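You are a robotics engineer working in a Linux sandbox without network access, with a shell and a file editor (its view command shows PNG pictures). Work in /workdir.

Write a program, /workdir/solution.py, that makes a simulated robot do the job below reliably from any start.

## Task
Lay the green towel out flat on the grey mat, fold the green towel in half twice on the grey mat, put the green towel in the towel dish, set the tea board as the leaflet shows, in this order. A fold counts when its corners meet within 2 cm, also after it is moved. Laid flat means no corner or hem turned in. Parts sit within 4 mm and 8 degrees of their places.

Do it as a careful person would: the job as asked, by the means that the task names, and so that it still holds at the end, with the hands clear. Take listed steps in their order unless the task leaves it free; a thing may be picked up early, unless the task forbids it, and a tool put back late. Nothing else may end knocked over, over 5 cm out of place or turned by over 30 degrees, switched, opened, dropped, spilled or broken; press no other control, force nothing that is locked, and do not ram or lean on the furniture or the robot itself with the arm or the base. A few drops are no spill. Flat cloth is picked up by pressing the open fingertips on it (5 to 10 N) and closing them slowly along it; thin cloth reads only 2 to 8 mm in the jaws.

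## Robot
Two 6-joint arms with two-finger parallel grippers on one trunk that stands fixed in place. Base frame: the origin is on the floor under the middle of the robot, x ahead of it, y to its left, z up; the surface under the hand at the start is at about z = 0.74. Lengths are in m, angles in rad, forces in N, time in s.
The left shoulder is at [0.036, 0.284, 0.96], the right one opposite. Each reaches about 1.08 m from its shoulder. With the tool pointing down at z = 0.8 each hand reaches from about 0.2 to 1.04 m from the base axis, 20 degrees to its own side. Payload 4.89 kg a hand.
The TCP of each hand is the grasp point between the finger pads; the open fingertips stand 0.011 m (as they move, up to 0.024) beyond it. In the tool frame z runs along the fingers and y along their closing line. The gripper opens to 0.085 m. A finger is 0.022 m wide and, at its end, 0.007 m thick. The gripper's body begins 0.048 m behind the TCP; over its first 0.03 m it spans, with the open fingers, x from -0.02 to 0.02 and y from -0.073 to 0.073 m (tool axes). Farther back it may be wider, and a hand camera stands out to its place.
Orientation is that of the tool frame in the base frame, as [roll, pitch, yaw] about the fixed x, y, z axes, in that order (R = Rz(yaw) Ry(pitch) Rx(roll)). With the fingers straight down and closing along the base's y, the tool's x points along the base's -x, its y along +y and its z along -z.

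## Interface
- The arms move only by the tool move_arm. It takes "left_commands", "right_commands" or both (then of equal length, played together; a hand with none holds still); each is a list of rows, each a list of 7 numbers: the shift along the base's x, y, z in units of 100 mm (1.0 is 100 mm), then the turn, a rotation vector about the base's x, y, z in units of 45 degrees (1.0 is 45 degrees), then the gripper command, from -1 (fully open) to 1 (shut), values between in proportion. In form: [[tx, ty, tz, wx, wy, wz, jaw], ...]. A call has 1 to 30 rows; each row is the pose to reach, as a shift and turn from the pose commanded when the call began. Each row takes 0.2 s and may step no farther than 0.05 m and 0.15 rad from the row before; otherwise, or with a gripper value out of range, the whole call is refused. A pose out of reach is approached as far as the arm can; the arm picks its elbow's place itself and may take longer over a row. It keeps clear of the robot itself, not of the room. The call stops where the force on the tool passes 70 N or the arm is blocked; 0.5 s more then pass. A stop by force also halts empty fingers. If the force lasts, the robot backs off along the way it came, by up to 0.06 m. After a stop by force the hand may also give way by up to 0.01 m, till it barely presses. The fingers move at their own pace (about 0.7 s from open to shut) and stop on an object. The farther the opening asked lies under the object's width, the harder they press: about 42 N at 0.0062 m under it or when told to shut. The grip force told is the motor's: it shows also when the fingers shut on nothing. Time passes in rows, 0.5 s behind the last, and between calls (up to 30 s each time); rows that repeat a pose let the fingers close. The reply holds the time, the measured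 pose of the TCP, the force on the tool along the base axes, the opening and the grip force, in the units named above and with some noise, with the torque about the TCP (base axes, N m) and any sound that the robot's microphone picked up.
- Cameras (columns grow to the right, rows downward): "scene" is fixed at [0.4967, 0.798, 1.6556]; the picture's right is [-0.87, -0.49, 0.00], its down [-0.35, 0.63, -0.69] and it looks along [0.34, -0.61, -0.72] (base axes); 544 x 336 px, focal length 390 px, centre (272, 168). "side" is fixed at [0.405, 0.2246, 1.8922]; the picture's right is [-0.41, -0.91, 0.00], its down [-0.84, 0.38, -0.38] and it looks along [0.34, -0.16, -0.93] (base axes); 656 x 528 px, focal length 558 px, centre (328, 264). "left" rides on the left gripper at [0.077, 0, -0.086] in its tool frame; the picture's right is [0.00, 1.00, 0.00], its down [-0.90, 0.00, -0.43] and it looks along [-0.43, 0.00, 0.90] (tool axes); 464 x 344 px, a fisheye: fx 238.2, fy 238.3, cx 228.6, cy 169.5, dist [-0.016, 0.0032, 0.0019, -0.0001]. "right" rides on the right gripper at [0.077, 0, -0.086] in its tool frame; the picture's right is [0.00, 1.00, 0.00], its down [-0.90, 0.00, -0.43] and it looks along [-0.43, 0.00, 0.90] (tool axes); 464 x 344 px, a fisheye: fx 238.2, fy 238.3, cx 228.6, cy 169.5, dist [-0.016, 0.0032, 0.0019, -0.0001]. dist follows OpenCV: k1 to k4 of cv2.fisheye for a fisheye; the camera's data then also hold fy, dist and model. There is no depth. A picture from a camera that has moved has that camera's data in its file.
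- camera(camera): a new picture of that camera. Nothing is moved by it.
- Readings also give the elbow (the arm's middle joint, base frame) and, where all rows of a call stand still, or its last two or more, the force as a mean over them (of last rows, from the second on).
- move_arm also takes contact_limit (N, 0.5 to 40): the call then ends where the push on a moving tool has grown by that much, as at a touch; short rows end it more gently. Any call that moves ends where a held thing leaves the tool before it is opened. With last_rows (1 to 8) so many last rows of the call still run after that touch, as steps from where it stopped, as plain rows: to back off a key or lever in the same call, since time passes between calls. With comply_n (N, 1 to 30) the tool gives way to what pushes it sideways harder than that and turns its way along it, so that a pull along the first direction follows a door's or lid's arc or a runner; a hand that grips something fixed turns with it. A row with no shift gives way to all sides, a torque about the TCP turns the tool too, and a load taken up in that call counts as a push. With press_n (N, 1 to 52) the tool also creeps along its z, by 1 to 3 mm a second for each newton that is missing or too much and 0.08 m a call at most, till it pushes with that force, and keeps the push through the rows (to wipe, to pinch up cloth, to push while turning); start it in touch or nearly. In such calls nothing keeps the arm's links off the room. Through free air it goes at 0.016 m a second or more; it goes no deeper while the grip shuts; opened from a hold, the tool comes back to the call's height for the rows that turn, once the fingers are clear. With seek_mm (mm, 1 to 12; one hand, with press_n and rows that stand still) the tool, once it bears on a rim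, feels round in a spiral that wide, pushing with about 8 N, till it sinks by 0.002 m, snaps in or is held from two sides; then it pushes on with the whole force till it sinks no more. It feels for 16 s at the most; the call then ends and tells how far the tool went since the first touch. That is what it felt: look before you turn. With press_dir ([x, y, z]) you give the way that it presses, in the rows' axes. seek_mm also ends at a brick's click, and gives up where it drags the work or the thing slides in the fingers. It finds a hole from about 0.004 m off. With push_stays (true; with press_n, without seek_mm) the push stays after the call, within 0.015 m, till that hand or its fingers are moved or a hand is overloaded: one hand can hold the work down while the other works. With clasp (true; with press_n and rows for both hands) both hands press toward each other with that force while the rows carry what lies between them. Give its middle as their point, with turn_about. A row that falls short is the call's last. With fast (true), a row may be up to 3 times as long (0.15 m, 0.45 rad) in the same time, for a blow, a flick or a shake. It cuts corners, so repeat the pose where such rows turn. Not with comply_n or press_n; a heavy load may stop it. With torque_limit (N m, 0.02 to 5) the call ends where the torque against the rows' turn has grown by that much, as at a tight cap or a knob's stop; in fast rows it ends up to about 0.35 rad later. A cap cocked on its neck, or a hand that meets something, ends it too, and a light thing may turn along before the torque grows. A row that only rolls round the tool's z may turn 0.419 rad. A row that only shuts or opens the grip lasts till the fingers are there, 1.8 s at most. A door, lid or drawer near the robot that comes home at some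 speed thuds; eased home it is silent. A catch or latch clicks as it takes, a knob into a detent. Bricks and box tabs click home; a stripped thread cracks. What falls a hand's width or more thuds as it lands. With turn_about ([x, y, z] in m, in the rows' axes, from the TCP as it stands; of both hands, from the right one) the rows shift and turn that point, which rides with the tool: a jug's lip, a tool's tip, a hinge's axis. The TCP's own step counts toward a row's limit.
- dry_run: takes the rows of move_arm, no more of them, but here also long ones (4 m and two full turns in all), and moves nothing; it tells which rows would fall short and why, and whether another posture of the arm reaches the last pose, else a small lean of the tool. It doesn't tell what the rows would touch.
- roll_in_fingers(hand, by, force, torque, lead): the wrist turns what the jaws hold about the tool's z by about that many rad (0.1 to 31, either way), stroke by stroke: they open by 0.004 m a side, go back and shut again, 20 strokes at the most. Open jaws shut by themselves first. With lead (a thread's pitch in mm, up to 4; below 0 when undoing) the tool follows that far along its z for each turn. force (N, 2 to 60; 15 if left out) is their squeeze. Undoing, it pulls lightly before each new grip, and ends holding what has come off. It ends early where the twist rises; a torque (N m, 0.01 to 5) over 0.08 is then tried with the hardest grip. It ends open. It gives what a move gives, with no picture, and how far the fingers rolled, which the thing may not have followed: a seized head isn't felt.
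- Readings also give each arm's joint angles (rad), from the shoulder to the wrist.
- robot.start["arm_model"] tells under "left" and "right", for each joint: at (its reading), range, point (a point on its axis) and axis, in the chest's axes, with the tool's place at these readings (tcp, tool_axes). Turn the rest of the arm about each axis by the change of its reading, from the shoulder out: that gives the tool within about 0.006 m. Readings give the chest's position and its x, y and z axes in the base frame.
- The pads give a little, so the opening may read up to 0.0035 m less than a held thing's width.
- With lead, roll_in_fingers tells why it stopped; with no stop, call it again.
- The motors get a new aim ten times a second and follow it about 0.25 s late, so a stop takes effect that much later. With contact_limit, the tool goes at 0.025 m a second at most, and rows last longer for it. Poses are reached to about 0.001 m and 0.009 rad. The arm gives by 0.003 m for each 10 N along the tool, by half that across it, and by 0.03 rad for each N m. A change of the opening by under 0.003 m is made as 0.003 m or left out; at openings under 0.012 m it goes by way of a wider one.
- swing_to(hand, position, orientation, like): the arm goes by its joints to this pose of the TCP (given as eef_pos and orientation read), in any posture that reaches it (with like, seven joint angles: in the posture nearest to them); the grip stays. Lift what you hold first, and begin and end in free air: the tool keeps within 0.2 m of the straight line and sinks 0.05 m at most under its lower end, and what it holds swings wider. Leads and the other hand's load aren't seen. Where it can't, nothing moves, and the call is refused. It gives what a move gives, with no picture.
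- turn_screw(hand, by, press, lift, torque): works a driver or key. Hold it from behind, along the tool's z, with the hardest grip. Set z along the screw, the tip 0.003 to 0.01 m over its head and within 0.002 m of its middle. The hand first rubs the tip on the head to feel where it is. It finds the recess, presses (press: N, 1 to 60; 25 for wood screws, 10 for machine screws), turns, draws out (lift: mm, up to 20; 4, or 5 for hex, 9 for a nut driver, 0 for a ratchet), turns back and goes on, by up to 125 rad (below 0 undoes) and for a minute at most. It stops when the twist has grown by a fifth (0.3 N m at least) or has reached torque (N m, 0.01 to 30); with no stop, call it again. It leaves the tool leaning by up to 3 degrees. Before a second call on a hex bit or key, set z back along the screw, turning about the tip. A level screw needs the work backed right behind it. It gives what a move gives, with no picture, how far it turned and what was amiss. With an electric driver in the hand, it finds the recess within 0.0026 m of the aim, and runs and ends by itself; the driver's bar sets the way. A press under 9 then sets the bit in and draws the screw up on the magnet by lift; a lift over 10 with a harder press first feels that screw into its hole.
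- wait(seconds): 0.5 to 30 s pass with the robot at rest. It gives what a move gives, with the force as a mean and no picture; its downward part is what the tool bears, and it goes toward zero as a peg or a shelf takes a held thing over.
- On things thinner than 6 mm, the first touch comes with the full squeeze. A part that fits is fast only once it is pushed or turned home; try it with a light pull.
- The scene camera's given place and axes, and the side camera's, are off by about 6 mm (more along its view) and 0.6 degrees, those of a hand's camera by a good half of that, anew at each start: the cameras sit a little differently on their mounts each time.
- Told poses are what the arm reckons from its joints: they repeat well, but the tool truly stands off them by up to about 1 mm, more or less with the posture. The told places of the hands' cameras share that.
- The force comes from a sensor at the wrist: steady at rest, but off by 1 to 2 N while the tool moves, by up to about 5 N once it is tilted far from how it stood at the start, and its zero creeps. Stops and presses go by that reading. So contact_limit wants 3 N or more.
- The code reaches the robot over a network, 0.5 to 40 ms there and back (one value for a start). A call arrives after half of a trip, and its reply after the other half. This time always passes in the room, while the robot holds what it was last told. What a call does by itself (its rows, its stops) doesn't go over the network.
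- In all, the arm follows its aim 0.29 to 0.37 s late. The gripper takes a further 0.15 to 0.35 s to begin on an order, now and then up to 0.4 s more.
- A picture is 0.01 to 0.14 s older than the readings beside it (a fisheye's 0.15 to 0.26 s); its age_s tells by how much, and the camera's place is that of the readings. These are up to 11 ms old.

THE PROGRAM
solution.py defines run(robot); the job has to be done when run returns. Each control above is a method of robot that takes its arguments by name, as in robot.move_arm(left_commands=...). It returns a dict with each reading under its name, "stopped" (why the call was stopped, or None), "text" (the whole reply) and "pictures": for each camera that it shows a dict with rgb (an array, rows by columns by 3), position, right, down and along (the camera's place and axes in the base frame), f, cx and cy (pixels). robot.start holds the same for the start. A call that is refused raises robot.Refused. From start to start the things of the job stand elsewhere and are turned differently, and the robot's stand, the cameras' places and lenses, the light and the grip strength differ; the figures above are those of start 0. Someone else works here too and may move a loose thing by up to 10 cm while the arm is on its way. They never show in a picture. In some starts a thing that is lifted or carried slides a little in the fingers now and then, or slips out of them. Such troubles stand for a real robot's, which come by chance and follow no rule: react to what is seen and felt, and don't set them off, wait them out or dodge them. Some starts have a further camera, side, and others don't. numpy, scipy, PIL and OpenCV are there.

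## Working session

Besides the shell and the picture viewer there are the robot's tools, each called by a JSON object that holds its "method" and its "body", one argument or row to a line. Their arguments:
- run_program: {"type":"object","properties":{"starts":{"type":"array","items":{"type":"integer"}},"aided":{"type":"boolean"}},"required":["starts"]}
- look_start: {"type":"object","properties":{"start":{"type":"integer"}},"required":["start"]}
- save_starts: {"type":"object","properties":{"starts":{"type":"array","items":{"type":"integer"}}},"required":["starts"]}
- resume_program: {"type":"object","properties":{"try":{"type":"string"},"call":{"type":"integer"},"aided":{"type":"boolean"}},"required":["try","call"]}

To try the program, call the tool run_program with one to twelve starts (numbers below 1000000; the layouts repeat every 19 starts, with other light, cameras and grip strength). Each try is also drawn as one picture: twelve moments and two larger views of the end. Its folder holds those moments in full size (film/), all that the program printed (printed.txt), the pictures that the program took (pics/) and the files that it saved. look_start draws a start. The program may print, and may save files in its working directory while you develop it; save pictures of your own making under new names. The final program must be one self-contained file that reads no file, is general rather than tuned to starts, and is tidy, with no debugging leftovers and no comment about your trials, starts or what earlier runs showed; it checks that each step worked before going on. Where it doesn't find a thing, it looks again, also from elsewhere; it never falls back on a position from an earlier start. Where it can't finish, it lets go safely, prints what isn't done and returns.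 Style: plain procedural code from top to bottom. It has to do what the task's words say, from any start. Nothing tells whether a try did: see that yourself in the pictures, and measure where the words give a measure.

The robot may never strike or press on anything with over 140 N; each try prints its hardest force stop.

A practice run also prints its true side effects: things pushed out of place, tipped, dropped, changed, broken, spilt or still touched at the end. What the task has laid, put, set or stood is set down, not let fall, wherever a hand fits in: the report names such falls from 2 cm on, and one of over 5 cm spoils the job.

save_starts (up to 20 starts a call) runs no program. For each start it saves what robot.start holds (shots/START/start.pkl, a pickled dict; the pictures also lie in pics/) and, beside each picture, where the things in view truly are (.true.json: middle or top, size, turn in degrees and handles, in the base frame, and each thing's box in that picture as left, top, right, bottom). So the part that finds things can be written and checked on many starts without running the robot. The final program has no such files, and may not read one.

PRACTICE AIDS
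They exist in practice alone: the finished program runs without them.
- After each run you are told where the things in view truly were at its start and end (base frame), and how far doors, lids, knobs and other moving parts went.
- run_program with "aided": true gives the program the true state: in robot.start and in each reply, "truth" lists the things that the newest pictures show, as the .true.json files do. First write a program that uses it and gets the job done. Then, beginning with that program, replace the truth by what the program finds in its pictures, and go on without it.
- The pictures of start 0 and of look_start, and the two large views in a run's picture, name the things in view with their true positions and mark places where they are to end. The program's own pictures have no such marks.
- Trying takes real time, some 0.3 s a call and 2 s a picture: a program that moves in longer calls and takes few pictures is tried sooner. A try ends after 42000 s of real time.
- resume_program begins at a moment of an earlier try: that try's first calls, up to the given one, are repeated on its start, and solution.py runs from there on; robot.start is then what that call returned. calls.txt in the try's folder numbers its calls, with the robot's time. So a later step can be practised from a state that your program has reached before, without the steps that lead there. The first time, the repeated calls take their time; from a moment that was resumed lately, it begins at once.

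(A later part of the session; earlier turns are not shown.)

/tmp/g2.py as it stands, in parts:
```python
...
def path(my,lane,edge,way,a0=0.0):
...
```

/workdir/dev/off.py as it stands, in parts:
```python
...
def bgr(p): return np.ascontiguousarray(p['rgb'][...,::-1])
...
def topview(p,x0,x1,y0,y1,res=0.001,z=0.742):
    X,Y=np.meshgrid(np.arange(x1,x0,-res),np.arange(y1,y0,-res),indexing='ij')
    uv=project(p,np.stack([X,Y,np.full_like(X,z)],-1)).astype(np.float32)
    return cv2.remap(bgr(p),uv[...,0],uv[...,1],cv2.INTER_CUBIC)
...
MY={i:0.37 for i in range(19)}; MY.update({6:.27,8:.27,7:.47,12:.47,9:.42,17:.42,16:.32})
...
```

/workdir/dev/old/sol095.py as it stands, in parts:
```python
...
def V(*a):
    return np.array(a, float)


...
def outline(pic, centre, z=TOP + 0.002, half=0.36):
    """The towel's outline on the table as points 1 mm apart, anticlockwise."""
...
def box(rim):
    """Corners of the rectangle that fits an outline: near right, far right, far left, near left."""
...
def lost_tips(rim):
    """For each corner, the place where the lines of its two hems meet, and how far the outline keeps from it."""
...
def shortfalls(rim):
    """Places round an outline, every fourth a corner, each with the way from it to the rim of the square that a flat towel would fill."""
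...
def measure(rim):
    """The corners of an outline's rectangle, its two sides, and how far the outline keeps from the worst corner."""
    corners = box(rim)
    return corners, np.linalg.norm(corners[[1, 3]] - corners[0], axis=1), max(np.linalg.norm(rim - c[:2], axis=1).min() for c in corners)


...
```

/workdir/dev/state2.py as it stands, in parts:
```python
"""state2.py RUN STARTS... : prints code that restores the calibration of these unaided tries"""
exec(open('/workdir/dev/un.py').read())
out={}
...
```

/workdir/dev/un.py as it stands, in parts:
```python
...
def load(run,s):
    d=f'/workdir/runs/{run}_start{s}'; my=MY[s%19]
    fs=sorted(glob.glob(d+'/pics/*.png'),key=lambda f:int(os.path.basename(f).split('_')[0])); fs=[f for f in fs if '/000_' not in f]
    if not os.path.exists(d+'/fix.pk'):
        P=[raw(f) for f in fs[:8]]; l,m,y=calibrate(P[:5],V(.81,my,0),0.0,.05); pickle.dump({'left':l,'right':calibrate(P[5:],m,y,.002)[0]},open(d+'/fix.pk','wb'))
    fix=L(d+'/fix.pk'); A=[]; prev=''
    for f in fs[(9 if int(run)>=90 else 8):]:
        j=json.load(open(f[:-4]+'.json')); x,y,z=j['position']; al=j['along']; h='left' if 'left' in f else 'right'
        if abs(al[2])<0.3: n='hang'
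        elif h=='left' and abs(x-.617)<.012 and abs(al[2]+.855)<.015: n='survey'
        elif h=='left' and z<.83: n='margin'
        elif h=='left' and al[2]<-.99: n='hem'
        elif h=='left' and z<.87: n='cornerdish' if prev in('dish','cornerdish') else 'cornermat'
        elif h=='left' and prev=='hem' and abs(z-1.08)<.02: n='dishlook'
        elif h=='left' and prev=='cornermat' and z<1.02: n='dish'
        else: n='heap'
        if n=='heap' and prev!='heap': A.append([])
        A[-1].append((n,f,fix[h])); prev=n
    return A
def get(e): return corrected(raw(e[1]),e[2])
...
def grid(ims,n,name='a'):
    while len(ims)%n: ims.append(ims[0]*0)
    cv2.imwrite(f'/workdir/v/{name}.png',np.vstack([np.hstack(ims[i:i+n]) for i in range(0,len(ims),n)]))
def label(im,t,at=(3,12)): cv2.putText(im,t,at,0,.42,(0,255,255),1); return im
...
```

{"method": "run_program", "body": {
  "starts": [191,192,193,194,195,196,197,198,199,200,201,202]
}}

```text
start 191: the program ran to its end; ended at 633 s after 307 calls; force stops 0; side effects: none; picture: runs/095_start191/film.png
truly, at the start (base frame, m): green towel middle [0.935, -0.209, 0.76], its own corners [[0.973, -0.142, 0.741], [1.008, -0.274, 0.741], [0.902, -0.201, 0.791], [0.902, -0.085, 0.741]], 28% lying open; grey mat top [0.81, 0.37, 0.741], turned -90.0 degrees; towel dish top [0.885, 0.027, 0.744], turned -90.0 degrees; tea board middle [0.672, 0.113, 0.751], turned 94.0 degrees; clay teapot middle [0.734, -0.101, 0.766], turned -88.0 degrees; tea strainer middle [0.711, -0.262, 0.759], turned -79.0 degrees; teapot lid middle [0.781, -0.259, 0.756], turned -95.0 degrees; tasting cup middle [0.64, -0.066, 0.757], turned 58.0 degrees; tasting cup middle [0.653, -0.192, 0.757], turned -93.0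 degrees; tasting cup middle [0.624, -0.267, 0.757], turned 140.0 degrees; leaflet middle [0.57, -0.447, 0.873], turned 0.0 degrees
truly, at the end (base frame, m): green towel middle [0.882, 0.023, 0.749], its own corners [[0.807, 0.095, 0.745], [0.807, 0.097, 0.755], [0.806, 0.1, 0.746], [0.803, 0.092, 0.746]], 25% lying open; grey mat top [0.81, 0.37, 0.741], turned -90.0 degrees; towel dish top [0.885, 0.026, 0.744], turned -90.0 degrees; tea board middle [0.672, 0.113, 0.751], turned 94.0 degrees; clay teapot middle [0.635, 0.11, 0.783], turned 94.0 degrees; tea strainer middle [0.635, 0.109, 0.798], turned -76.0 degrees; teapot lid middle [0.635, 0.109, 0.827], turned -95.0 degrees; tasting cup middle [0.708, 0.178, 0.774], turned 58.0 degrees; tasting cup middle [0.714, 0.115, 0.774], turned -175.0 degrees; tasting cup middle [0.719, 0.054, 0.773], turned 139.0 degrees; towel dish middle [0.885, 0.026, 0.75], turned -90.0 degrees; leaflet middle [1.151, -0.079, 0.873], turned -85.0 degrees
The towel lies folded in its dish and the tea board is set.

start 192: the program ran to its end; ended at 1730 s after 831 calls; force stops 0; side effects: none; picture: runs/095_start192/film.png
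truly, at the start (base frame, m): green towel middle [0.919, -0.218, 0.76], its own corners [[0.963, -0.147, 0.741], [0.989, -0.276, 0.741], [0.889, -0.207, 0.781], [0.885, -0.114, 0.741]], 26% lying open; grey mat top [0.81, 0.37, 0.741], turned -90.0 degrees; towel dish top [0.885, 0.027, 0.744], turned -90.0 degrees; tea board middle [0.67, 0.03, 0.75], turned -99.0 degrees; clay teapot middle [0.712, -0.157, 0.766], turned -95.0 degrees; tea strainer middle [0.711, -0.26, 0.759], turned -91.0 degrees; teapot lid middle [0.784, -0.267, 0.756], turned -69.0 degrees; tasting cup middle [0.636, -0.12, 0.757], turned -82.0 degrees; tasting cup middle [0.63, -0.193, 0.757], turned 175.0 degrees; tasting cup middle [0.616, -0.279, 0.757], turned -101.0 degrees; leaflet middle [0.57, -0.446, 0.873], turned 0.0 degrees; brown sugar jar middle [0.605, -0.605, 0.807], turned 0.0 degrees; towel dish middle [0.885, 0.027, 0.75], turned -90.0 degrees
truly, at the end (base frame, m): green towel middle [0.882, 0.022, 0.75], its own corners [[0.804, 0.098, 0.75], [0.804, 0.093, 0.755], [0.81, 0.094, 0.754], [0.812, 0.101, 0.749]], 26% lying open; grey mat top [0.81, 0.37, 0.741], turned -90.0 degrees; towel dish top [0.885, 0.026, 0.744], turned -90.0 degrees; tea board middle [0.671, 0.03, 0.75], turned -99.0 degrees; clay teapot middle [0.706, 0.023, 0.782], turned -99.0 degrees; tea strainer middle [0.706, 0.023, 0.797], turned -93.0 degrees; teapot lid middle [0.706, 0.024, 0.826], turned -69.0 degrees; tasting cup middle [0.639, 0.097, 0.773], turned -82.0 degrees; tasting cup middle [0.63, 0.037, 0.773], turned 175.0 degrees; tasting cup middle [0.62, -0.025, 0.773], turned -87.0 degrees; towel dish middle [0.885, 0.026, 0.75], turned -90.0 degrees; leaflet middle [1.15,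 -0.011, 0.873], turned -86.0 degrees
put_towel_away, attempt 1: the corners of the folded towel do not meet
put_towel_away, attempt 2: both free corners were pinched at once
put_towel_away, attempt 3: the loose corners of the folded towel do not meet
The towel lies folded in its dish and the tea board is set.

start 193: the program ran to its end; ended at 3386 s after 1695 calls; force stops 0; side effects: none; picture: runs/095_start193/film.png
truly, at the start (base frame, m): green towel middle [0.945, -0.202, 0.764], its own corners [[0.982, -0.144, 0.762], [1.006, -0.265, 0.741], [0.917, -0.205, 0.796], [0.935, -0.113, 0.741]], 25% lying open; grey mat top [0.81, 0.37, 0.741], turned -90.0 degrees; towel dish top [0.885, 0.027, 0.744], turned -90.0 degrees; tea board middle [0.668, 0.04, 0.75], turned -86.0 degrees; clay teapot middle [0.71, -0.149, 0.766], turned -102.0 degrees; tea strainer middle [0.72, -0.275, 0.759], turned 125.0 degrees; teapot lid middle [0.805, -0.28, 0.756], turned -96.0 degrees; tasting cup middle [0.625, -0.101, 0.757], turned -92.0 degrees; tasting cup middle [0.619, -0.171, 0.757], turned -87.0 degrees; tasting cup middle [0.635, -0.269, 0.757], turned -79.0 degrees; leaflet middle [0.57, -0.446, 0.873], turned 0.0 degrees; brown sugar jar middle [0.605, -0.605, 0.807], turned 0.0 degrees; pump collar middle [0.495, -0.63, 0.755], turned 0.0 degrees
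truly, at the end (base frame, m): green towel middle [0.883, 0.024, 0.751], its own corners [[0.821, 0.103, 0.755], [0.844, 0.094, 0.748], [0.818, 0.113, 0.75], [0.815, 0.101, 0.756]], 25% lying open; grey mat top [0.81, 0.37, 0.741], turned -90.0 degrees; towel dish top [0.885, 0.027, 0.744], turned -90.0 degrees; tea board middle [0.668, 0.04, 0.75], turned -86.0 degrees; clay teapot middle [0.705, 0.042, 0.782], turned -86.0 degrees; tea strainer middle [0.705, 0.042, 0.797], turned 127.0 degrees; teapot lid middle [0.705, 0.042, 0.826], turned -97.0 degrees; tasting cup middle [0.623, 0.099, 0.773], turned -92.0 degrees; tasting cup middle [0.626, 0.037, 0.773], turned -87.0 degrees; tasting cup middle [0.631, -0.025, 0.773], turned -65.0 degrees; towel dish middle [0.885, 0.027, 0.75], turned -90.0 degrees; leaflet middle [1.149, -0.102, 0.873], turned -88.0 degrees
put_towel_away, attempt 1: the towel did not come down spread out
put_towel_away, attempt 2: the towel does not lie flat on the mat
put_towel_away, attempt 3: the towel does not lie flat on the mat
put_towel_away, attempt 4: the towel does not lie flat on the mat
put_towel_away, attempt 5: the towel does not lie flat on the mat
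put_towel_away, attempt 6: both free corners were pinched at once
put_towel_away, attempt 7: a layer of the folded towel has been turned back
put_towel_away, attempt 8: the corners of the folded towel do not meet
put_towel_away, attempt 9: the loose corners of the folded towel do not meet
put_towel_away, attempt 10: both free corners were pinched at once
The towel lies folded in its dish and the tea board is set.

start 194: the program ran to its end; ended at 1678 s after 784 calls; force stops 0; side effects: none; picture: runs/095_start194/film.png
truly, at the start (base frame, m): green towel middle [0.939, -0.208, 0.761], its own corners [[0.978, -0.146, 0.741], [1.016, -0.274, 0.741], [0.872, -0.194, 0.767], [0.874, -0.117, 0.741]], 26% lying open; grey mat top [0.81, 0.37, 0.741], turned -90.0 degrees; towel dish top [0.885, 0.027, 0.744], turned -90.0 degrees; tea board middle [0.676, 0.118, 0.751], turned -179.0 degrees; clay teapot middle [0.705, -0.164, 0.766], turned -89.0 degrees; tea strainer middle [0.696, -0.267, 0.759], turned -53.0 degrees; teapot lid middle [0.778, -0.276, 0.756], turned -174.0 degrees; tasting cup middle [0.666, -0.066, 0.757], turned -114.0 degrees; tasting cup middle [0.618, -0.192, 0.757], turned -73.0 degrees; tasting cup middle [0.617, -0.295, 0.757], turned -126.0 degrees; leaflet middle [0.57, -0.447, 0.873], turned 0.0 degrees; brown sugar jar middle [0.605, -0.605, 0.807], turned 0.0 degrees
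truly, at the end (base frame, m): green towel middle [0.888, 0.044, 0.75], its own corners [[0.827, 0.122, 0.756], [0.825, 0.122, 0.754], [0.83, 0.132, 0.748], [0.837, 0.132, 0.748]], 26% lying open; grey mat top [0.81, 0.37, 0.741], turned -90.0 degrees; towel dish top [0.885, 0.034, 0.744], turned -91.0 degrees; tea board middle [0.676, 0.117, 0.751], turned -179.0 degrees; clay teapot middle [0.676, 0.079, 0.782], turned -179.0 degrees; tea strainer middle [0.676, 0.08, 0.798], turned -52.0 degrees; teapot lid middle [0.676, 0.081, 0.826], turned -175.0 degrees; tasting cup middle [0.737, 0.159, 0.774], turned -114.0 degrees; tasting cup middle [0.674, 0.157, 0.774], turned -71.0 degrees; tasting cup middle [0.613, 0.157, 0.774], turned -71.0 degrees; towel dish middle [0.885, 0.034, 0.75], turned -91.0 degrees
put_towel_away, attempt 1: the loose corners of the folded towel do not meet
put_towel_away, attempt 2: the towel does not lie inside the dish
set_part, attempt 1: the teapot does not sit in its place
set_part, attempt 1: the lid has been moved
set_part, attempt 1: the cup did not go into its place
The towel lies folded in its dish and the tea board is set.

start 195: the program ran to its end; ended at 1092 s after 535 calls; force stops 0; side effects: none; picture: runs/095_start195/film.png
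truly, at the start (base frame, m): green towel middle [0.935, -0.214, 0.759], its own corners [[0.974, -0.144, 0.741], [0.998, -0.277, 0.741], [0.902, -0.192, 0.776], [0.895, -0.11, 0.741]], 26% lying open; grey mat top [0.81, 0.37, 0.741], turned -90.0 degrees; towel dish top [0.885, 0.027, 0.744], turned -90.0 degrees; tea board middle [0.676, 0.031, 0.75], turned -82.0 degrees; clay teapot middle [0.726, -0.144, 0.766], turned 94.0 degrees; tea strainer middle [0.732, -0.299, 0.759], turned 3.0 degrees; teapot lid middle [0.779, -0.237, 0.756], turned -95.0 degrees; tasting cup middle [0.651, -0.119, 0.757], turned -86.0 degrees; tasting cup middle [0.622, -0.186, 0.757], turned -79.0 degrees; tasting cup middle [0.648, -0.269, 0.757], turned -10.0 degrees; leaflet middle [0.57, -0.447, 0.873], turned 0.0 degrees
truly, at the end (base frame, m): green towel middle [0.882, 0.037, 0.748], its own corners [[0.82, 0.116, 0.752], [0.817, 0.117, 0.749], [0.818, 0.122, 0.747], [0.82, 0.122, 0.746]], 26% lying open; grey mat top [0.81, 0.37, 0.741], turned -90.0 degrees; towel dish top [0.885, 0.024, 0.744], turned -91.0 degrees; tea board middle [0.676, 0.031, 0.75], turned -82.0 degrees; clay teapot middle [0.712, 0.036, 0.782], turned -82.0 degrees; tea strainer middle [0.712, 0.036, 0.797], turned 0.0 degrees; teapot lid middle [0.712, 0.035, 0.826], turned -95.0 degrees; tasting cup middle [0.625, 0.086, 0.773], turned -86.0 degrees; tasting cup middle [0.635, 0.025, 0.773], turned -57.0 degrees; tasting cup middle [0.644, -0.036, 0.773], turned 5.0 degrees; towel dish middle [0.885, 0.024, 0.75], turned -91.0 degrees; leaflet middle [1.17, -0.025, 0.873], turned -88.0 degrees
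put_towel_away, attempt 1: the loose corners of the folded towel do not meet
The towel lies folded in its dish and the tea board is set.

start 196: the program ran to its end; ended at 693 s after 342 calls; force stops 0; side effects: none; picture: runs/095_start196/film.png
truly, at the start (base frame, m): green towel middle [0.919, -0.318, 0.76], its own corners [[0.963, -0.247, 0.741], [0.989, -0.376, 0.741], [0.889, -0.307, 0.781], [0.885, -0.214, 0.741]], 26% lying open; grey mat top [0.81, 0.27, 0.741], turned -90.0 degrees; towel dish top [0.885, -0.073, 0.744], turned -90.0 degrees; tea board middle [0.666, -0.048, 0.75], turned -106.0 degrees; clay teapot middle [0.742, -0.265, 0.766], turned -26.0 degrees; tea strainer middle [0.716, -0.382, 0.759], turned -162.0 degrees; teapot lid middle [0.785, -0.356, 0.756], turned -94.0 degrees; tasting cup middle [0.634, -0.205, 0.757], turned -9.0 degrees; tasting cup middle [0.625, -0.331, 0.757], turned -89.0 degrees; tasting cup middle [0.627, -0.394, 0.757], turned -4.0 degrees; leaflet middle [0.57, -0.546, 0.873], turned 0.0 degrees
truly, at the end (base frame, m): green towel middle [0.882, -0.07, 0.748], its own corners [[0.813, 0.013, 0.748], [0.817, 0.007, 0.75], [0.815, 0.009, 0.745], [0.809, 0.01, 0.746]], 26% lying open; grey mat top [0.81, 0.27, 0.741], turned -90.0 degrees; towel dish top [0.885, -0.073, 0.744], turned -90.0 degrees; tea board middle [0.666, -0.048, 0.75], turned -106.0 degrees; clay teapot middle [0.701, -0.058, 0.782], turned -106.0 degrees; tea strainer middle [0.701, -0.057, 0.797], turned -167.0 degrees; teapot lid middle [0.7, -0.058, 0.826], turned -90.0 degrees; tasting cup middle [0.642, 0.023, 0.773], turned -10.0 degrees; tasting cup middle [0.625, -0.036, 0.773], turned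 -89.0 degrees; tasting cup middle [0.61, -0.095, 0.773], turned -2.0 degrees; towel dish middle [0.885, -0.073, 0.75], turned -90.0 degrees; leaflet middle [1.158, -0.094, 0.873], turned -103.0 degrees
The towel lies folded in its dish and the tea board is set.

start 197: the program ran to its end; ended at 874 s after 427 calls; force stops 0; side effects: none; picture: runs/095_start197/film.png
truly, at the start (base frame, m): green towel middle [0.939, -0.115, 0.761], its own corners [[0.97, -0.043, 0.741], [1.022, -0.169, 0.741], [0.902, -0.136, 0.789], [0.889, -0.007, 0.741]], 31% lying open; grey mat top [0.81, 0.47, 0.741], turned -90.0 degrees; towel dish top [0.885, 0.127, 0.744], turned -90.0 degrees; tea board middle [0.656, 0.155, 0.75], turned -98.0 degrees; clay teapot middle [0.738, -0.051, 0.766], turned -70.0 degrees; tea strainer middle [0.709, -0.165, 0.759], turned -95.0 degrees; teapot lid middle [0.771, -0.174, 0.756], turned -93.0 degrees; tasting cup middle [0.645, 0.01, 0.757], turned -102.0 degrees; tasting cup middle [0.617, -0.105, 0.757], turned 25.0 degrees; tasting cup middle [0.64, -0.188, 0.757], turned 108.0 degrees; leaflet middle [0.57, -0.347, 0.873], turned 0.0 degrees; brown sugar jar middle [0.605, -0.505, 0.807], turned 0.0 degrees; towel dish middle [0.885, 0.127, 0.75], turned -90.0 degrees; pump collar middle [0.495, -0.53, 0.755], turned 0.0 degrees
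truly, at the end (base frame, m): green towel middle [0.882, 0.118, 0.75], its own corners [[0.808, 0.194, 0.748], [0.807, 0.199, 0.747], [0.81, 0.199, 0.745], [0.808, 0.179, 0.75]], 25% lying open; grey mat top [0.81, 0.47, 0.741], turned -90.0 degrees; towel dish top [0.885, 0.126, 0.744], turned -90.0 degrees; tea board middle [0.656, 0.155, 0.75], turned -98.0 degrees; clay teapot middle [0.691, 0.149, 0.782], turned -98.0 degrees; tea strainer middle [0.69, 0.149, 0.797], turned -92.0 degrees; teapot lid middle [0.691, 0.149, 0.826], turned -85.0 degrees; tasting cup middle [0.622, 0.222, 0.773], turned -102.0 degrees; tasting cup middle [0.615, 0.159, 0.773], turned 23.0 degrees; tasting cup middle [0.606, 0.099, 0.773], turned 115.0 degrees; towel dish middle [0.885, 0.126, 0.75], turned -90.0 degrees
put_towel_away, attempt 1: the towel's free corner could not be pinched
The towel lies folded in its dish and the tea board is set.

start 198: the program ran to its end; ended at 1657 s after 822 calls; force stops 0; side effects: none; picture: runs/095_start198/film.png
truly, at the start (base frame, m): green towel middle [0.936, -0.315, 0.76], its own corners [[0.973, -0.251, 0.741], [1.013, -0.382, 0.741], [0.925, -0.319, 0.785], [0.909, -0.203, 0.742]], 25% lying open; grey mat top [0.81, 0.27, 0.741], turned -90.0 degrees; towel dish top [0.885, -0.073, 0.744], turned -90.0 degrees; tea board middle [0.652, -0.04, 0.75], turned 97.0 degrees; clay teapot middle [0.702, -0.227, 0.766], turned -98.0 degrees; tea strainer middle [0.684, -0.373, 0.759], turned -75.0 degrees; teapot lid middle [0.789, -0.361, 0.756], turned -102.0 degrees; tasting cup middle [0.613, -0.198, 0.757], turned 180.0 degrees; tasting cup middle [0.611, -0.284, 0.757], turned 61.0 degrees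; tasting cup middle [0.617, -0.379, 0.757], turned -81.0 degrees; leaflet middle [0.57, -0.547, 0.873], turned 0.0 degrees; brown sugar jar middle [0.605, -0.705, 0.807], turned 0.0 degrees; towel dish middle [0.885, -0.073, 0.75], turned -90.0 degrees
truly, at the end (base frame, m): green towel middle [0.886, -0.074, 0.75], its own corners [[0.813, 0.0, 0.755], [0.833, -0.008, 0.746], [0.814, 0.007, 0.747], [0.812, 0.0, 0.748]], 26% lying open; grey mat top [0.81, 0.27, 0.741], turned -90.0 degrees; towel dish top [0.885, -0.073, 0.744], turned -90.0 degrees; tea board middle [0.652, -0.04, 0.75], turned 97.0 degrees; clay teapot middle [0.615, -0.044, 0.782], turned 97.0 degrees; tea strainer middle [0.616, -0.045, 0.797], turned -77.0 degrees; teapot lid middle [0.616, -0.046, 0.826], turned -102.0 degrees; tasting cup middle [0.686, 0.026, 0.773], turned -180.0 degrees; tasting cup middle [0.693, -0.035, 0.773], turned 61.0 degrees; tasting cup middle [0.701, -0.097, 0.773], turned -81.0 degrees; towel dish middle [0.885, -0.073, 0.75], turned -90.0 degrees; leaflet middle [1.177, -0.181, 0.873], turned -97.0 degrees
put_towel_away, attempt 1: the towel does not lie flat on the mat
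put_towel_away, attempt 2: the towel does not lie flat on the mat
put_towel_away, attempt 3: the towel does not lie flat on the mat
set_part, attempt 1: the teapot has been moved
The towel lies folded in its dish and the tea board is set.

start 199: the program ran to its end; ended at 650 s after 316 calls; force stops 0; side effects: none; picture: runs/095_start199/film.png
truly, at the start (base frame, m): green towel middle [0.942, -0.167, 0.76], its own corners [[0.982, -0.095, 0.741], [1.016, -0.228, 0.741], [0.896, -0.156, 0.774], [0.918, -0.053, 0.741]], 31% lying open; grey mat top [0.81, 0.42, 0.741], turned -90.0 degrees; towel dish top [0.885, 0.077, 0.744], turned -90.0 degrees; tea board middle [0.673, 0.078, 0.75], turned -86.0 degrees; clay teapot middle [0.71, -0.088, 0.766], turned -94.0 degrees; tea strainer middle [0.78, -0.117, 0.759], turned -93.0 degrees; teapot lid middle [0.772, -0.206, 0.756], turned -91.0 degrees; tasting cup middle [0.613, -0.057, 0.757], turned -89.0 degrees; tasting cup middle [0.621, -0.156, 0.757], turned -79.0 degrees; tasting cup middle [0.632, -0.248, 0.757], turned -26.0 degrees; leaflet middle [0.57, -0.396, 0.873], turned 0.0 degrees
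truly, at the end (base frame, m): green towel middle [0.881, 0.076, 0.748], its own corners [[0.809, 0.147, 0.752], [0.803, 0.147, 0.75], [0.803, 0.155, 0.745], [0.811, 0.155, 0.745]], 26% lying open; grey mat top [0.81, 0.42, 0.741], turned -90.0 degrees; towel dish top [0.885, 0.076, 0.744], turned -90.0 degrees; tea board middle [0.673, 0.078, 0.75], turned -86.0 degrees; clay teapot middle [0.71, 0.079, 0.782], turned -86.0 degrees; tea strainer middle [0.709, 0.08, 0.797], turned -92.0 degrees; teapot lid middle [0.709, 0.08, 0.826], turned -91.0 degrees; tasting cup middle [0.627, 0.138, 0.773], turned -89.0 degrees; tasting cup middle [0.631, 0.074, 0.773], turned -34.0 degrees; tasting cup middle [0.636, 0.012, 0.773], turned -11.0 degrees; towel dish middle [0.885, 0.076, 0.75], turned -90.0 degrees; leaflet middle [1.17, -0.007, 0.873], turned -83.0 degrees
The towel lies folded in its dish and the tea board is set.

start 200: the program ran to its end; ended at 956 s after 469 calls; force stops 0; side effects: none; picture: runs/095_start200/film.png
truly, at the start (base frame, m): green towel middle [0.951, -0.22, 0.761], its own corners [[0.994, -0.16, 0.757], [1.011, -0.278, 0.741], [0.875, -0.204, 0.746], [0.921, -0.126, 0.741]], 22% lying open; grey mat top [0.81, 0.37, 0.741], turned -90.0 degrees; towel dish top [0.885, 0.027, 0.744], turned -90.0 degrees; tea board middle [0.676, 0.023, 0.75], turned -94.0 degrees; clay teapot middle [0.73, -0.165, 0.766], turned -84.0 degrees; tea strainer middle [0.711, -0.274, 0.759], turned -11.0 degrees; teapot lid middle [0.777, -0.262, 0.756], turned 84.0 degrees; tasting cup middle [0.642, -0.123, 0.757], turned -104.0 degrees; tasting cup middle [0.603, -0.197, 0.757], turned 97.0 degrees; tasting cup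 middle [0.634, -0.263, 0.757], turned -91.0 degrees; leaflet middle [0.57, -0.446, 0.873], turned 0.0 degrees; brown sugar jar middle [0.605, -0.605, 0.807], turned 0.0 degrees; towel dish middle [0.885, 0.027, 0.75], turned -90.0 degrees
truly, at the end (base frame, m): green towel middle [0.88, 0.043, 0.749], its own corners [[0.819, 0.125, 0.753], [0.821, 0.118, 0.753], [0.82, 0.129, 0.745], [0.819, 0.129, 0.754]], 26% lying open; grey mat top [0.81, 0.37, 0.741], turned -90.0 degrees; towel dish top [0.884, 0.03, 0.744], turned -91.0 degrees; tea board middle [0.676, 0.023, 0.75], turned -94.0 degrees; clay teapot middle [0.711, 0.02, 0.782], turned -95.0 degrees; tea strainer middle [0.711, 0.021, 0.797], turned 25.0 degrees; teapot lid middle [0.712, 0.021, 0.826], turned 85.0 degrees; tasting cup middle [0.64, 0.088, 0.773], turned -104.0 degrees; tasting cup middle [0.635, 0.027, 0.773], turned 97.0 degrees; tasting cup middle [0.63, -0.036, 0.773], turned -91.0 degrees; towel dish middle [0.884, 0.03, 0.75], turned -91.0 degrees
put_towel_away, attempt 1: the towel does not lie flat on the mat
The towel lies folded in its dish and the tea board is set.

start 201: the program ran to its end; ended at 688 s after 338 calls; force stops 0; side effects: none; picture: runs/095_start201/film.png
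truly, at the start (base frame, m): green towel middle [0.939, -0.206, 0.759], its own corners [[0.977, -0.138, 0.741], [1.004, -0.266, 0.741], [0.918, -0.182, 0.778], [0.899, -0.108, 0.741]], 24% lying open; grey mat top [0.81, 0.37, 0.741], turned -90.0 degrees; towel dish top [0.885, 0.027, 0.744], turned -90.0 degrees; tea board middle [0.679, 0.022, 0.75], turned -91.0 degrees; clay teapot middle [0.704, -0.154, 0.766], turned 91.0 degrees; tea strainer middle [0.732, -0.251, 0.759], turned 156.0 degrees; teapot lid middle [0.808, -0.271, 0.756], turned -81.0 degrees; tasting cup middle [0.618, -0.108, 0.757], turned -95.0 degrees; tasting cup middle [0.605, -0.182, 0.757], turned 79.0 degrees; tasting cup middle [0.62, -0.256, 0.757], turned 82.0 degrees; leaflet middle [0.57, -0.446, 0.873], turned 0.0 degrees; brown sugar jar middle [0.605, -0.605, 0.807], turned 0.0 degrees; pump collar middle [0.495, -0.63, 0.755], turned 0.0 degrees; towel dish middle [0.885, 0.027, 0.75], turned -90.0 degrees
truly, at the end (base frame, m): green towel middle [0.883, 0.04, 0.749], its own corners [[0.82, 0.116, 0.751], [0.817, 0.119, 0.749], [0.815, 0.124, 0.748], [0.823, 0.124, 0.746]], 26% lying open; grey mat top [0.81, 0.37, 0.741], turned -90.0 degrees; towel dish top [0.885, 0.026, 0.744], turned -91.0 degrees; tea board middle [0.679, 0.022, 0.75], turned -91.0 degrees; clay teapot middle [0.716, 0.019, 0.782], turned -91.0 degrees; tea strainer middle [0.715, 0.021, 0.797], turned 158.0 degrees; teapot lid middle [0.715, 0.021, 0.826], turned -80.0 degrees; tasting cup middle [0.638, 0.084, 0.773], turned -95.0 degrees; tasting cup middle [0.637, 0.023, 0.773], turned 79.0 degrees; tasting cup middle [0.636, -0.041, 0.773], turned 82.0 degrees; towel dish middle [0.885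, 0.026, 0.75], turned -91.0 degrees; leaflet middle [1.156, -0.078, 0.873], turned -80.0 degrees
The towel lies folded in its dish and the tea board is set.

start 202: the program ran to its end; ended at 5002 s after 2429 calls; force stops 0; side effects: none; picture: runs/095_start202/film.png
truly, at the start (base frame, m): green towel middle [0.932, -0.106, 0.761], its own corners [[0.981, -0.043, 0.741], [1.011, -0.173, 0.743], [0.91, -0.126, 0.792], [0.903, 0.003, 0.742]], 30% lying open; grey mat top [0.81, 0.47, 0.741], turned -90.0 degrees; towel dish top [0.885, 0.127, 0.744], turned -90.0 degrees; tea board middle [0.666, 0.113, 0.75], turned -93.0 degrees; clay teapot middle [0.733, -0.051, 0.766], turned -96.0 degrees; tea strainer middle [0.716, -0.174, 0.759], turned 15.0 degrees; teapot lid middle [0.794, -0.188, 0.756], turned -88.0 degrees; tasting cup middle [0.625, -0.02, 0.757], turned 85.0 degrees; tasting cup middle [0.649, -0.096, 0.757], turned -89.0 degrees; tasting cup middle [0.629, -0.174, 0.757], turned -87.0 degrees; leaflet middle [0.57, -0.347, 0.873], turned 0.0 degrees; brown sugar jar middle [0.605, -0.505, 0.807], turned 0.0 degrees; pump collar middle [0.495, -0.53, 0.755], turned 0.0 degrees
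truly, at the end (base frame, m): green towel middle [0.692, 0.357, 0.748], its own corners [[0.618, 0.439, 0.742], [0.618, 0.426, 0.75], [0.619, 0.434, 0.754], [0.629, 0.426, 0.742]], 25% lying open; grey mat top [0.81, 0.47, 0.741], turned -90.0 degrees; towel dish top [0.884, 0.122, 0.744], turned -91.0 degrees; tea board middle [0.666, 0.113, 0.75], turned -93.0 degrees; clay teapot middle [0.733, -0.051, 0.766], turned -96.0 degrees; tea strainer middle [0.716, -0.174, 0.759], turned 15.0 degrees; teapot lid middle [0.794, -0.188, 0.756], turned -88.0 degrees; tasting cup middle [0.625, -0.02, 0.757], turned 85.0 degrees; tasting cup middle [0.649, -0.096, 0.757], turned -89.0 degrees; tasting cup middle [0.629, -0.174, 0.757], turned -87.0 degrees; towel dish middle [0.884, 0.122, 0.75], turned -91.0 degrees; leaflet middle [0.57, -0.347, 0.873], turned 0.0 degrees
put_towel_away, attempt 1: the corners of the folded towel do not meet
put_towel_away, attempt 2: the towel did not come down spread out
put_towel_away, attempt 3: a layer of the folded towel has been turned back
put_towel_away, attempt 4: the towel did not hang out by a corner
put_towel_away, attempt 5: the corners of the folded towel do not meet
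put_towel_away, attempt 6: the towel did not come down spread out
put_towel_away, attempt 7: the loose corners of the folded towel do not meet
put_towel_away, attempt 8: the towel did not come down spread out
put_towel_away, attempt 9: the towel does not lie flat on the mat
put_towel_away, attempt 10: the towel does not lie flat on the mat
put_towel_away, attempt 11: both free corners were pinched at once
put_towel_away, attempt 12: the towel does not lie flat on the mat
put_towel_away, attempt 13: the towel does not lie flat on the mat
put_towel_away, attempt 14: the loose corners of the folded towel do not meet
put_towel_away, attempt 15: the towel slipped out of the fingers
put_towel_away, attempt 16: the corners of the folded towel do not meet
Stopped: put_towel_away failed 16 times
Not done: laying out, folding and putting away the towel; setting the tea board
```

```bash
cd /workdir; cat > /tmp/w8.py <<'E'
exec(open('/workdir/dev/un.py').read()); exec(open('/workdir/dev/old/sol095.py').read())
ims=[]; W=260
def g(im): return cv2.resize(np.clip(255*(im/255.)**.7,0,255).astype(np.uint8),(W,W),interpolation=cv2.INTER_CUBIC)
for rs in sys.argv[1:]:
    run,s=rs.split(':'); s=int(s); my=MY[s%19]; A=load(run,s)
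    a=[x for x in A if any(e[0]=='dish' for e in x)][-1]
    names=[e[0] for e in a]; im=names.index('margin'); sv=[i for i,n in enumerate(names) if n=='survey']; before=[i for i in sv if i<im]
    rim=outline(get(a[before[-2]]),V(.81,my,0)); print(s,len(before),'lost',[round(x*1000,1) for _,x in lost_tips(rim)],'short',[round(np.linalg.norm(w)*1000) for _,w in shortfalls(rim)[::4]],[ (measure(outline(get(a[i]),V(.81,my,0)))[1]*1000).round(1).tolist() for i in (before[-1],sv[-1])])
    for i in (before[-2],before[-1],sv[-2]):
        p=get(a[i]); c=box(outline(p,V(.81,my,0))).mean(0); ims.append(label(g(topview(p,c[0]-.175,c[0]+.175,c[1]-.175,c[1]+.175)),rs))
    for e in ([e for e in a if e[0]=='cornermat'][0],[e for e in a if e[0]=='cornerdish'][0],[e for e in a if e[0]=='cornerdish'][-1]): ims.append(label(g(bgr(get(e))[50:190,160:300]),os.path.basename(e[1])))
grid(ims,6)
E
rm -f v/a.png; python3 /tmp/w8.py 095:193 095:198 095:197 090:178
```

```text
193 10 lost [np.float64(1.4), np.float64(6.9), np.float64(6.0), np.float64(1.4)] short [1, 5, 0, 2] [[159.4, 316.7], [167.0, 159.0]]
198 11 lost [np.float64(0.9), np.float64(10.8), np.float64(0.3), np.float64(4.2)] short [5, 8, 2, 4] [[158.1, 317.2], [159.4, 157.8]]
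197 11 lost [np.float64(2.3), np.float64(0.5), np.float64(2.9), np.float64(3.2)] short [1, 0, 3, 5] [[158.1, 315.0], [159.0, 159.0]]
178 10 lost [np.float64(2.8), np.float64(0.6), np.float64(3.9), np.float64(3.6)] short [6, 3, 5, 4] [[158.2, 314.0], [161.2, 157.3]]
```

View /workdir/v/a.png

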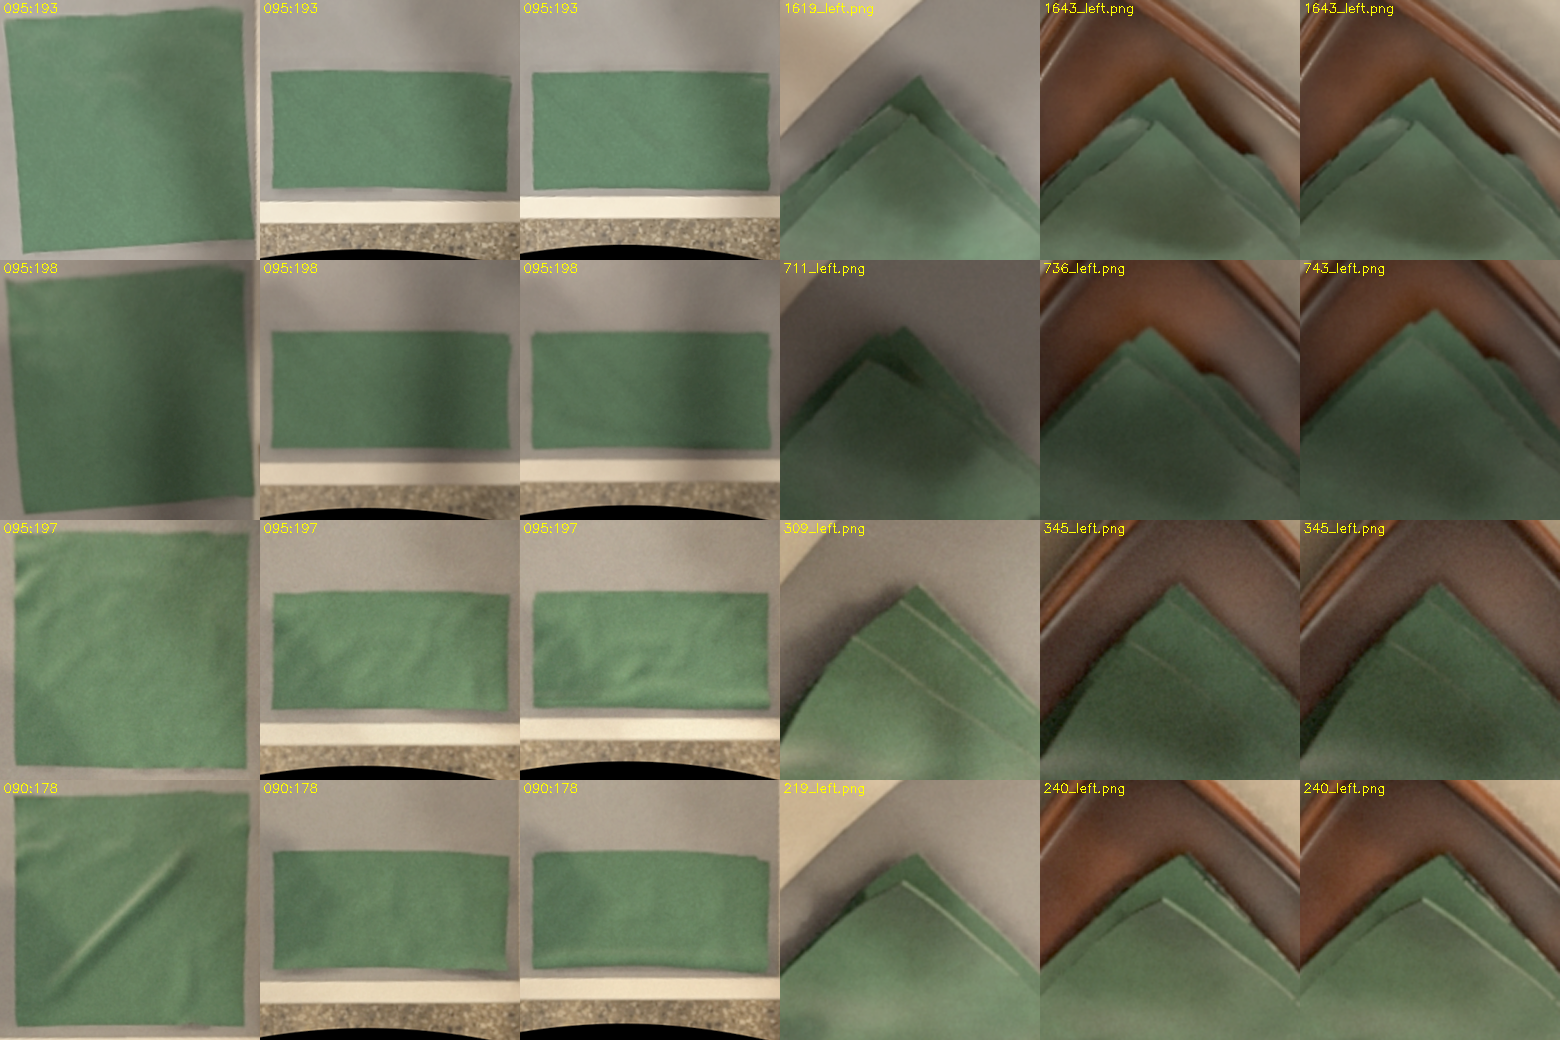

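```bash
cd /workdir; ls | head -30; cmp solution.py dev/old/sol095.py && echo same; grep -n "def layer_edges" -A75 dev/see.py
```

```text
__pycache__
all.sh
dev
lg.sh
mk.sh
montage.py
pics
runs
rv.sh
shots
solution.py
start0
tl.sh
v
same
295:def layer_edges(pic, tip, side, inward):
296-    """How far inward of the towel's tip its outline runs along that side, and how far the hem of its top layer."""
297-    steps = np.arange(-0.022, 0.04, 0.0003)
298-    rgb = sample(pic["rgb"], project(pic, tip + np.arange(0.007, 0.075, 0.001)[:, None, None] * side + steps[:, None] * inward)) + 1
299-    green = ndimage.binary_opening(greenness(ndimage.gaussian_filter(rgb, (1.5, 2.2, 0))) > 0.015, np.ones((1, 7)))
300-    edge = hem = ndimage.median_filter((green | (steps > 0.03)).argmax(1), 5)
301-    strength = np.clip(hem_strength(rgb), -2, 6) * (steps < 0.035)
302-    while True:
303-        path, contrast = trace(strength * (np.arange(len(steps)) > hem[:, None] + 7))
304-        if contrast < 4.1:
305-            return steps[edge[:16].min()], steps[hem[:6].max()]
306-        hem = np.array(path)
307-
308-
309-def hem_strength(rgb):
310-    """How clearly a strip of cloth grows lighter from column to column, as it does at the hem of a higher layer."""
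311-    light = ndimage.gaussian_filter(np.log(rgb.sum(-1)), (1.5, 2.1))
312-    rise = np.roll(light, -5, 1) - light
313-    rise = rise - ndimage.median_filter(rise, (1, 21))
314-    return rise / (np.median(abs(rise[:, rise.shape[1] // 2:])) + 0.001)
315-
316-
317-def splay(pic, corners, z):
318-    """The top layer's loose corner, and how far it falls short of the outline along the second crease and across it.
319-
320-    A lower layer that sticks out counts twice, as it hides as much.
321-    """
322-    rim = outline(pic, corners[3], z, 0.12)
323-    a, b = unit(corners[2] - corners[3]), unit(corners[0] - corners[3])
324-    tip = None if rim is None else lifted(rim[np.argmin(rim @ (a + b)[:2])], z)
325-    if tip is None or np.linalg.norm((tip - corners[3])[:2]) > 0.025:
326-        return None
327-    (left, left_hem), (near, near_hem) = layer_edges(pic, tip, a, b), layer_edges(pic, tip, b, a)
328-    log("   splay left %.1f %.1f near %.1f %.1f" % tuple(1000 * V(left, left_hem, near, near_hem)))
329-    return tip + left_hem * b + near_hem * a, left_hem - left - min(0, left + 0.003), near_hem - near
```

{"method": "save_starts", "body": {
  "starts": [0]
}}

```text
shots/0: start.pkl, pics/000_scene.true.json, pics/000_right.true.json, pics/000_left.true.json, pics/000_side.true.json
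```

```bash
cd /workdir; sed -n 195,294p dev/see.py; sed -n 329,420p dev/see.py
```

```text
    return np.array([lifted(meet(sides[k - 1], sides[k])) for k in range(4)])


def extremes(rim):
    """The outline's own four corners, in the order of box."""
    corners = box(rim)
    ahead = angle(corners[1] - corners[0])
    return np.array([lifted(rim[np.argmax(rim @ flat(ahead + (k - 1.5) * np.pi / 2)[:2])]) for k in range(4)])


def lost_tips(rim):
    """For each corner, the place where the lines of its two hems meet, and how far the outline keeps from it."""
    found = []
    for corner in box(rim):
        at = np.linalg.norm(rim - corner[:2], axis=1).argmin()
        tip = meet(*[line(rim[(at + k * np.arange(22, 60)) % len(rim)]) for k in (-1, 1)])
        tip = tip if np.linalg.norm(tip - corner[:2]) < 0.03 else corner[:2]
        found.append((lifted(tip), np.linalg.norm(rim - tip, axis=1).min()))
    return found


def shortfalls(rim):
    """Places round an outline, every fourth a corner, each with the way from it to the rim of the square that a flat towel would fill."""
    corners = box(rim)
    yaw = angle(corners[1] - corners[0])

    def beyond(x):
        out = abs((rim - x[:2]) @ turn(UP, x[2])[:2, :2]).max(1) - TOWEL / 2 + 0.002
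        return np.where(out > 0, 3 * out, out)

    x = optimize.least_squares(beyond, [*corners.mean(0)[:2], yaw], loss="soft_l1", f_scale=0.003, x_scale=[1, 1, 5]).x
    found = []
    for k in range(16):
        out = flat(x[2] + (k // 4 - 1) * np.pi / 2)[:2]
        along = V(-out[1], out[0])
        goal = x[:2] + (TOWEL / 2 - 0.002) * (out + (k % 4 / 2 - 1) * along)
        place = rim[np.linalg.norm(rim - goal, axis=1).argmin()]
        found.append((lifted(place), lifted(goal - place) * ((goal - place) @ (out - along * (k % 4 == 0)) > 0)))
    return found


def hanging_tip(pics, top):
    """The lowest tip of the towel that hangs from top: the lowest part of the space that is green in all views."""
    ticks = np.arange(-0.15, 0.15, 0.004)
    grid = top + np.stack(np.meshgrid(ticks, ticks, -np.arange(0.04, 0.5, 0.004), indexing="ij"), -1)
    solid = np.ones(grid.shape[:3], bool)
    core = solid.copy()
    for pic in pics:
        rgb = cv2.GaussianBlur(pic["rgb"].astype(np.float32), (0, 0), 0.8)
        r, g, b = np.moveaxis(rgb / np.median((rgb + 1) / (rgb[..., 1:2] + 1), (0, 1)), -1, 0)
        faint = np.minimum(2 * g - r - b, 2 * np.minimum(g - r, g - b) + 0.05 * g) > 0.05 * g + 0.25
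        sure = ndimage.binary_opening(faint & (2 * g - r - b > 0.25 * g + 1), np.ones((3, 3)))
        faint = ndimage.binary_dilation(ndimage.binary_closing(faint, np.ones((5, 5))), iterations=2)
        core[core] = sample(sure, project(pic, grid[core])) > 0.5
        solid[solid] = sample(faint, project(pic, grid[solid])) > 0.4
    labels, count = ndimage.label(core, np.ones((3, 3, 3)))
    sizes = np.bincount(labels.ravel())[1:]
    if not count or sizes.max() < 100:
        return None
    core = np.isin(labels, 1 + np.flatnonzero(sizes > 0.1 * sizes.max()))
    points = grid[ndimage.binary_dilation(core, np.ones((3, 3, 3)), 12, solid)]
    low = points[np.argsort(points[:, 2])[:3]].mean(0)
    return lifted(points[(points[:, 2] < low[2] + 0.011) & (np.linalg.norm(points - low, axis=1) < 0.03)].mean(0), low[2])


def trace(strength):
    """The smooth path through an image, one column to each row, that gathers the most strength, and its mean strength."""
    bend = 0.6 * np.subtract.outer(*[np.arange(strength.shape[1])] * 2) ** 2
    total, back = strength[0], []
    for row in strength[1:]:
        back.append((total - bend).argmax(1))
        total = row + (total - bend).max(1)
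    path = [total.argmax()]
    for came in back[::-1]:
        path.append(came[path[-1]])
    return path[::-1], total.max() / len(strength)


def hem_lines(pic, place, ahead):
    """How far ahead of that place the towel ends, and how far within that the hem of its upper layer runs."""
    along, steps = np.linspace(-0.04, 0.04, 81), np.arange(-0.03, 0.012, 0.0003)

    def strip(offset, slope):
        points = lifted(place, TOP + 0.001) + along[:, None, None] * np.cross(UP, ahead) + (offset + steps + slope * along[:, None])[..., None] * ahead
        return sample(pic["rgb"], project(pic, points)) + 1

    end = 0.006
    for _ in range(2):
        drops = {slope: -ndimage.gaussian_filter1d(greenness(strip(end, slope)).mean(0), 3, order=1) for slope in np.arange(-0.12, 0.125, 0.01)}
        slope = max(drops, key=lambda slope: drops[slope].max())
        end += steps[drops[slope].argmax()]
    light, inner = ndimage.gaussian_filter(np.log(strip(end, slope).sum(-1)), (1.5, 2.2)), abs(steps + 0.015) < 0.011
    rise = np.roll(light, 5, 1) - light
    rise = (rise - ndimage.median_filter(rise, (1, 21)))[:, inner]
    path, contrast = trace(np.minimum(rise / (np.median(abs(rise)) + 0.001), 8))
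    bare = np.percentile(-steps[inner][path], 40) - 0.0008
    log("   hem end %.4f slope %.2f bare %.4f contrast %.1f" % (end, slope, bare, contrast))
    return end, bare * (contrast > 3.5)


    return tip + left_hem * b + near_hem * a, left_hem - left - min(0, left + 0.003), near_hem - near
```

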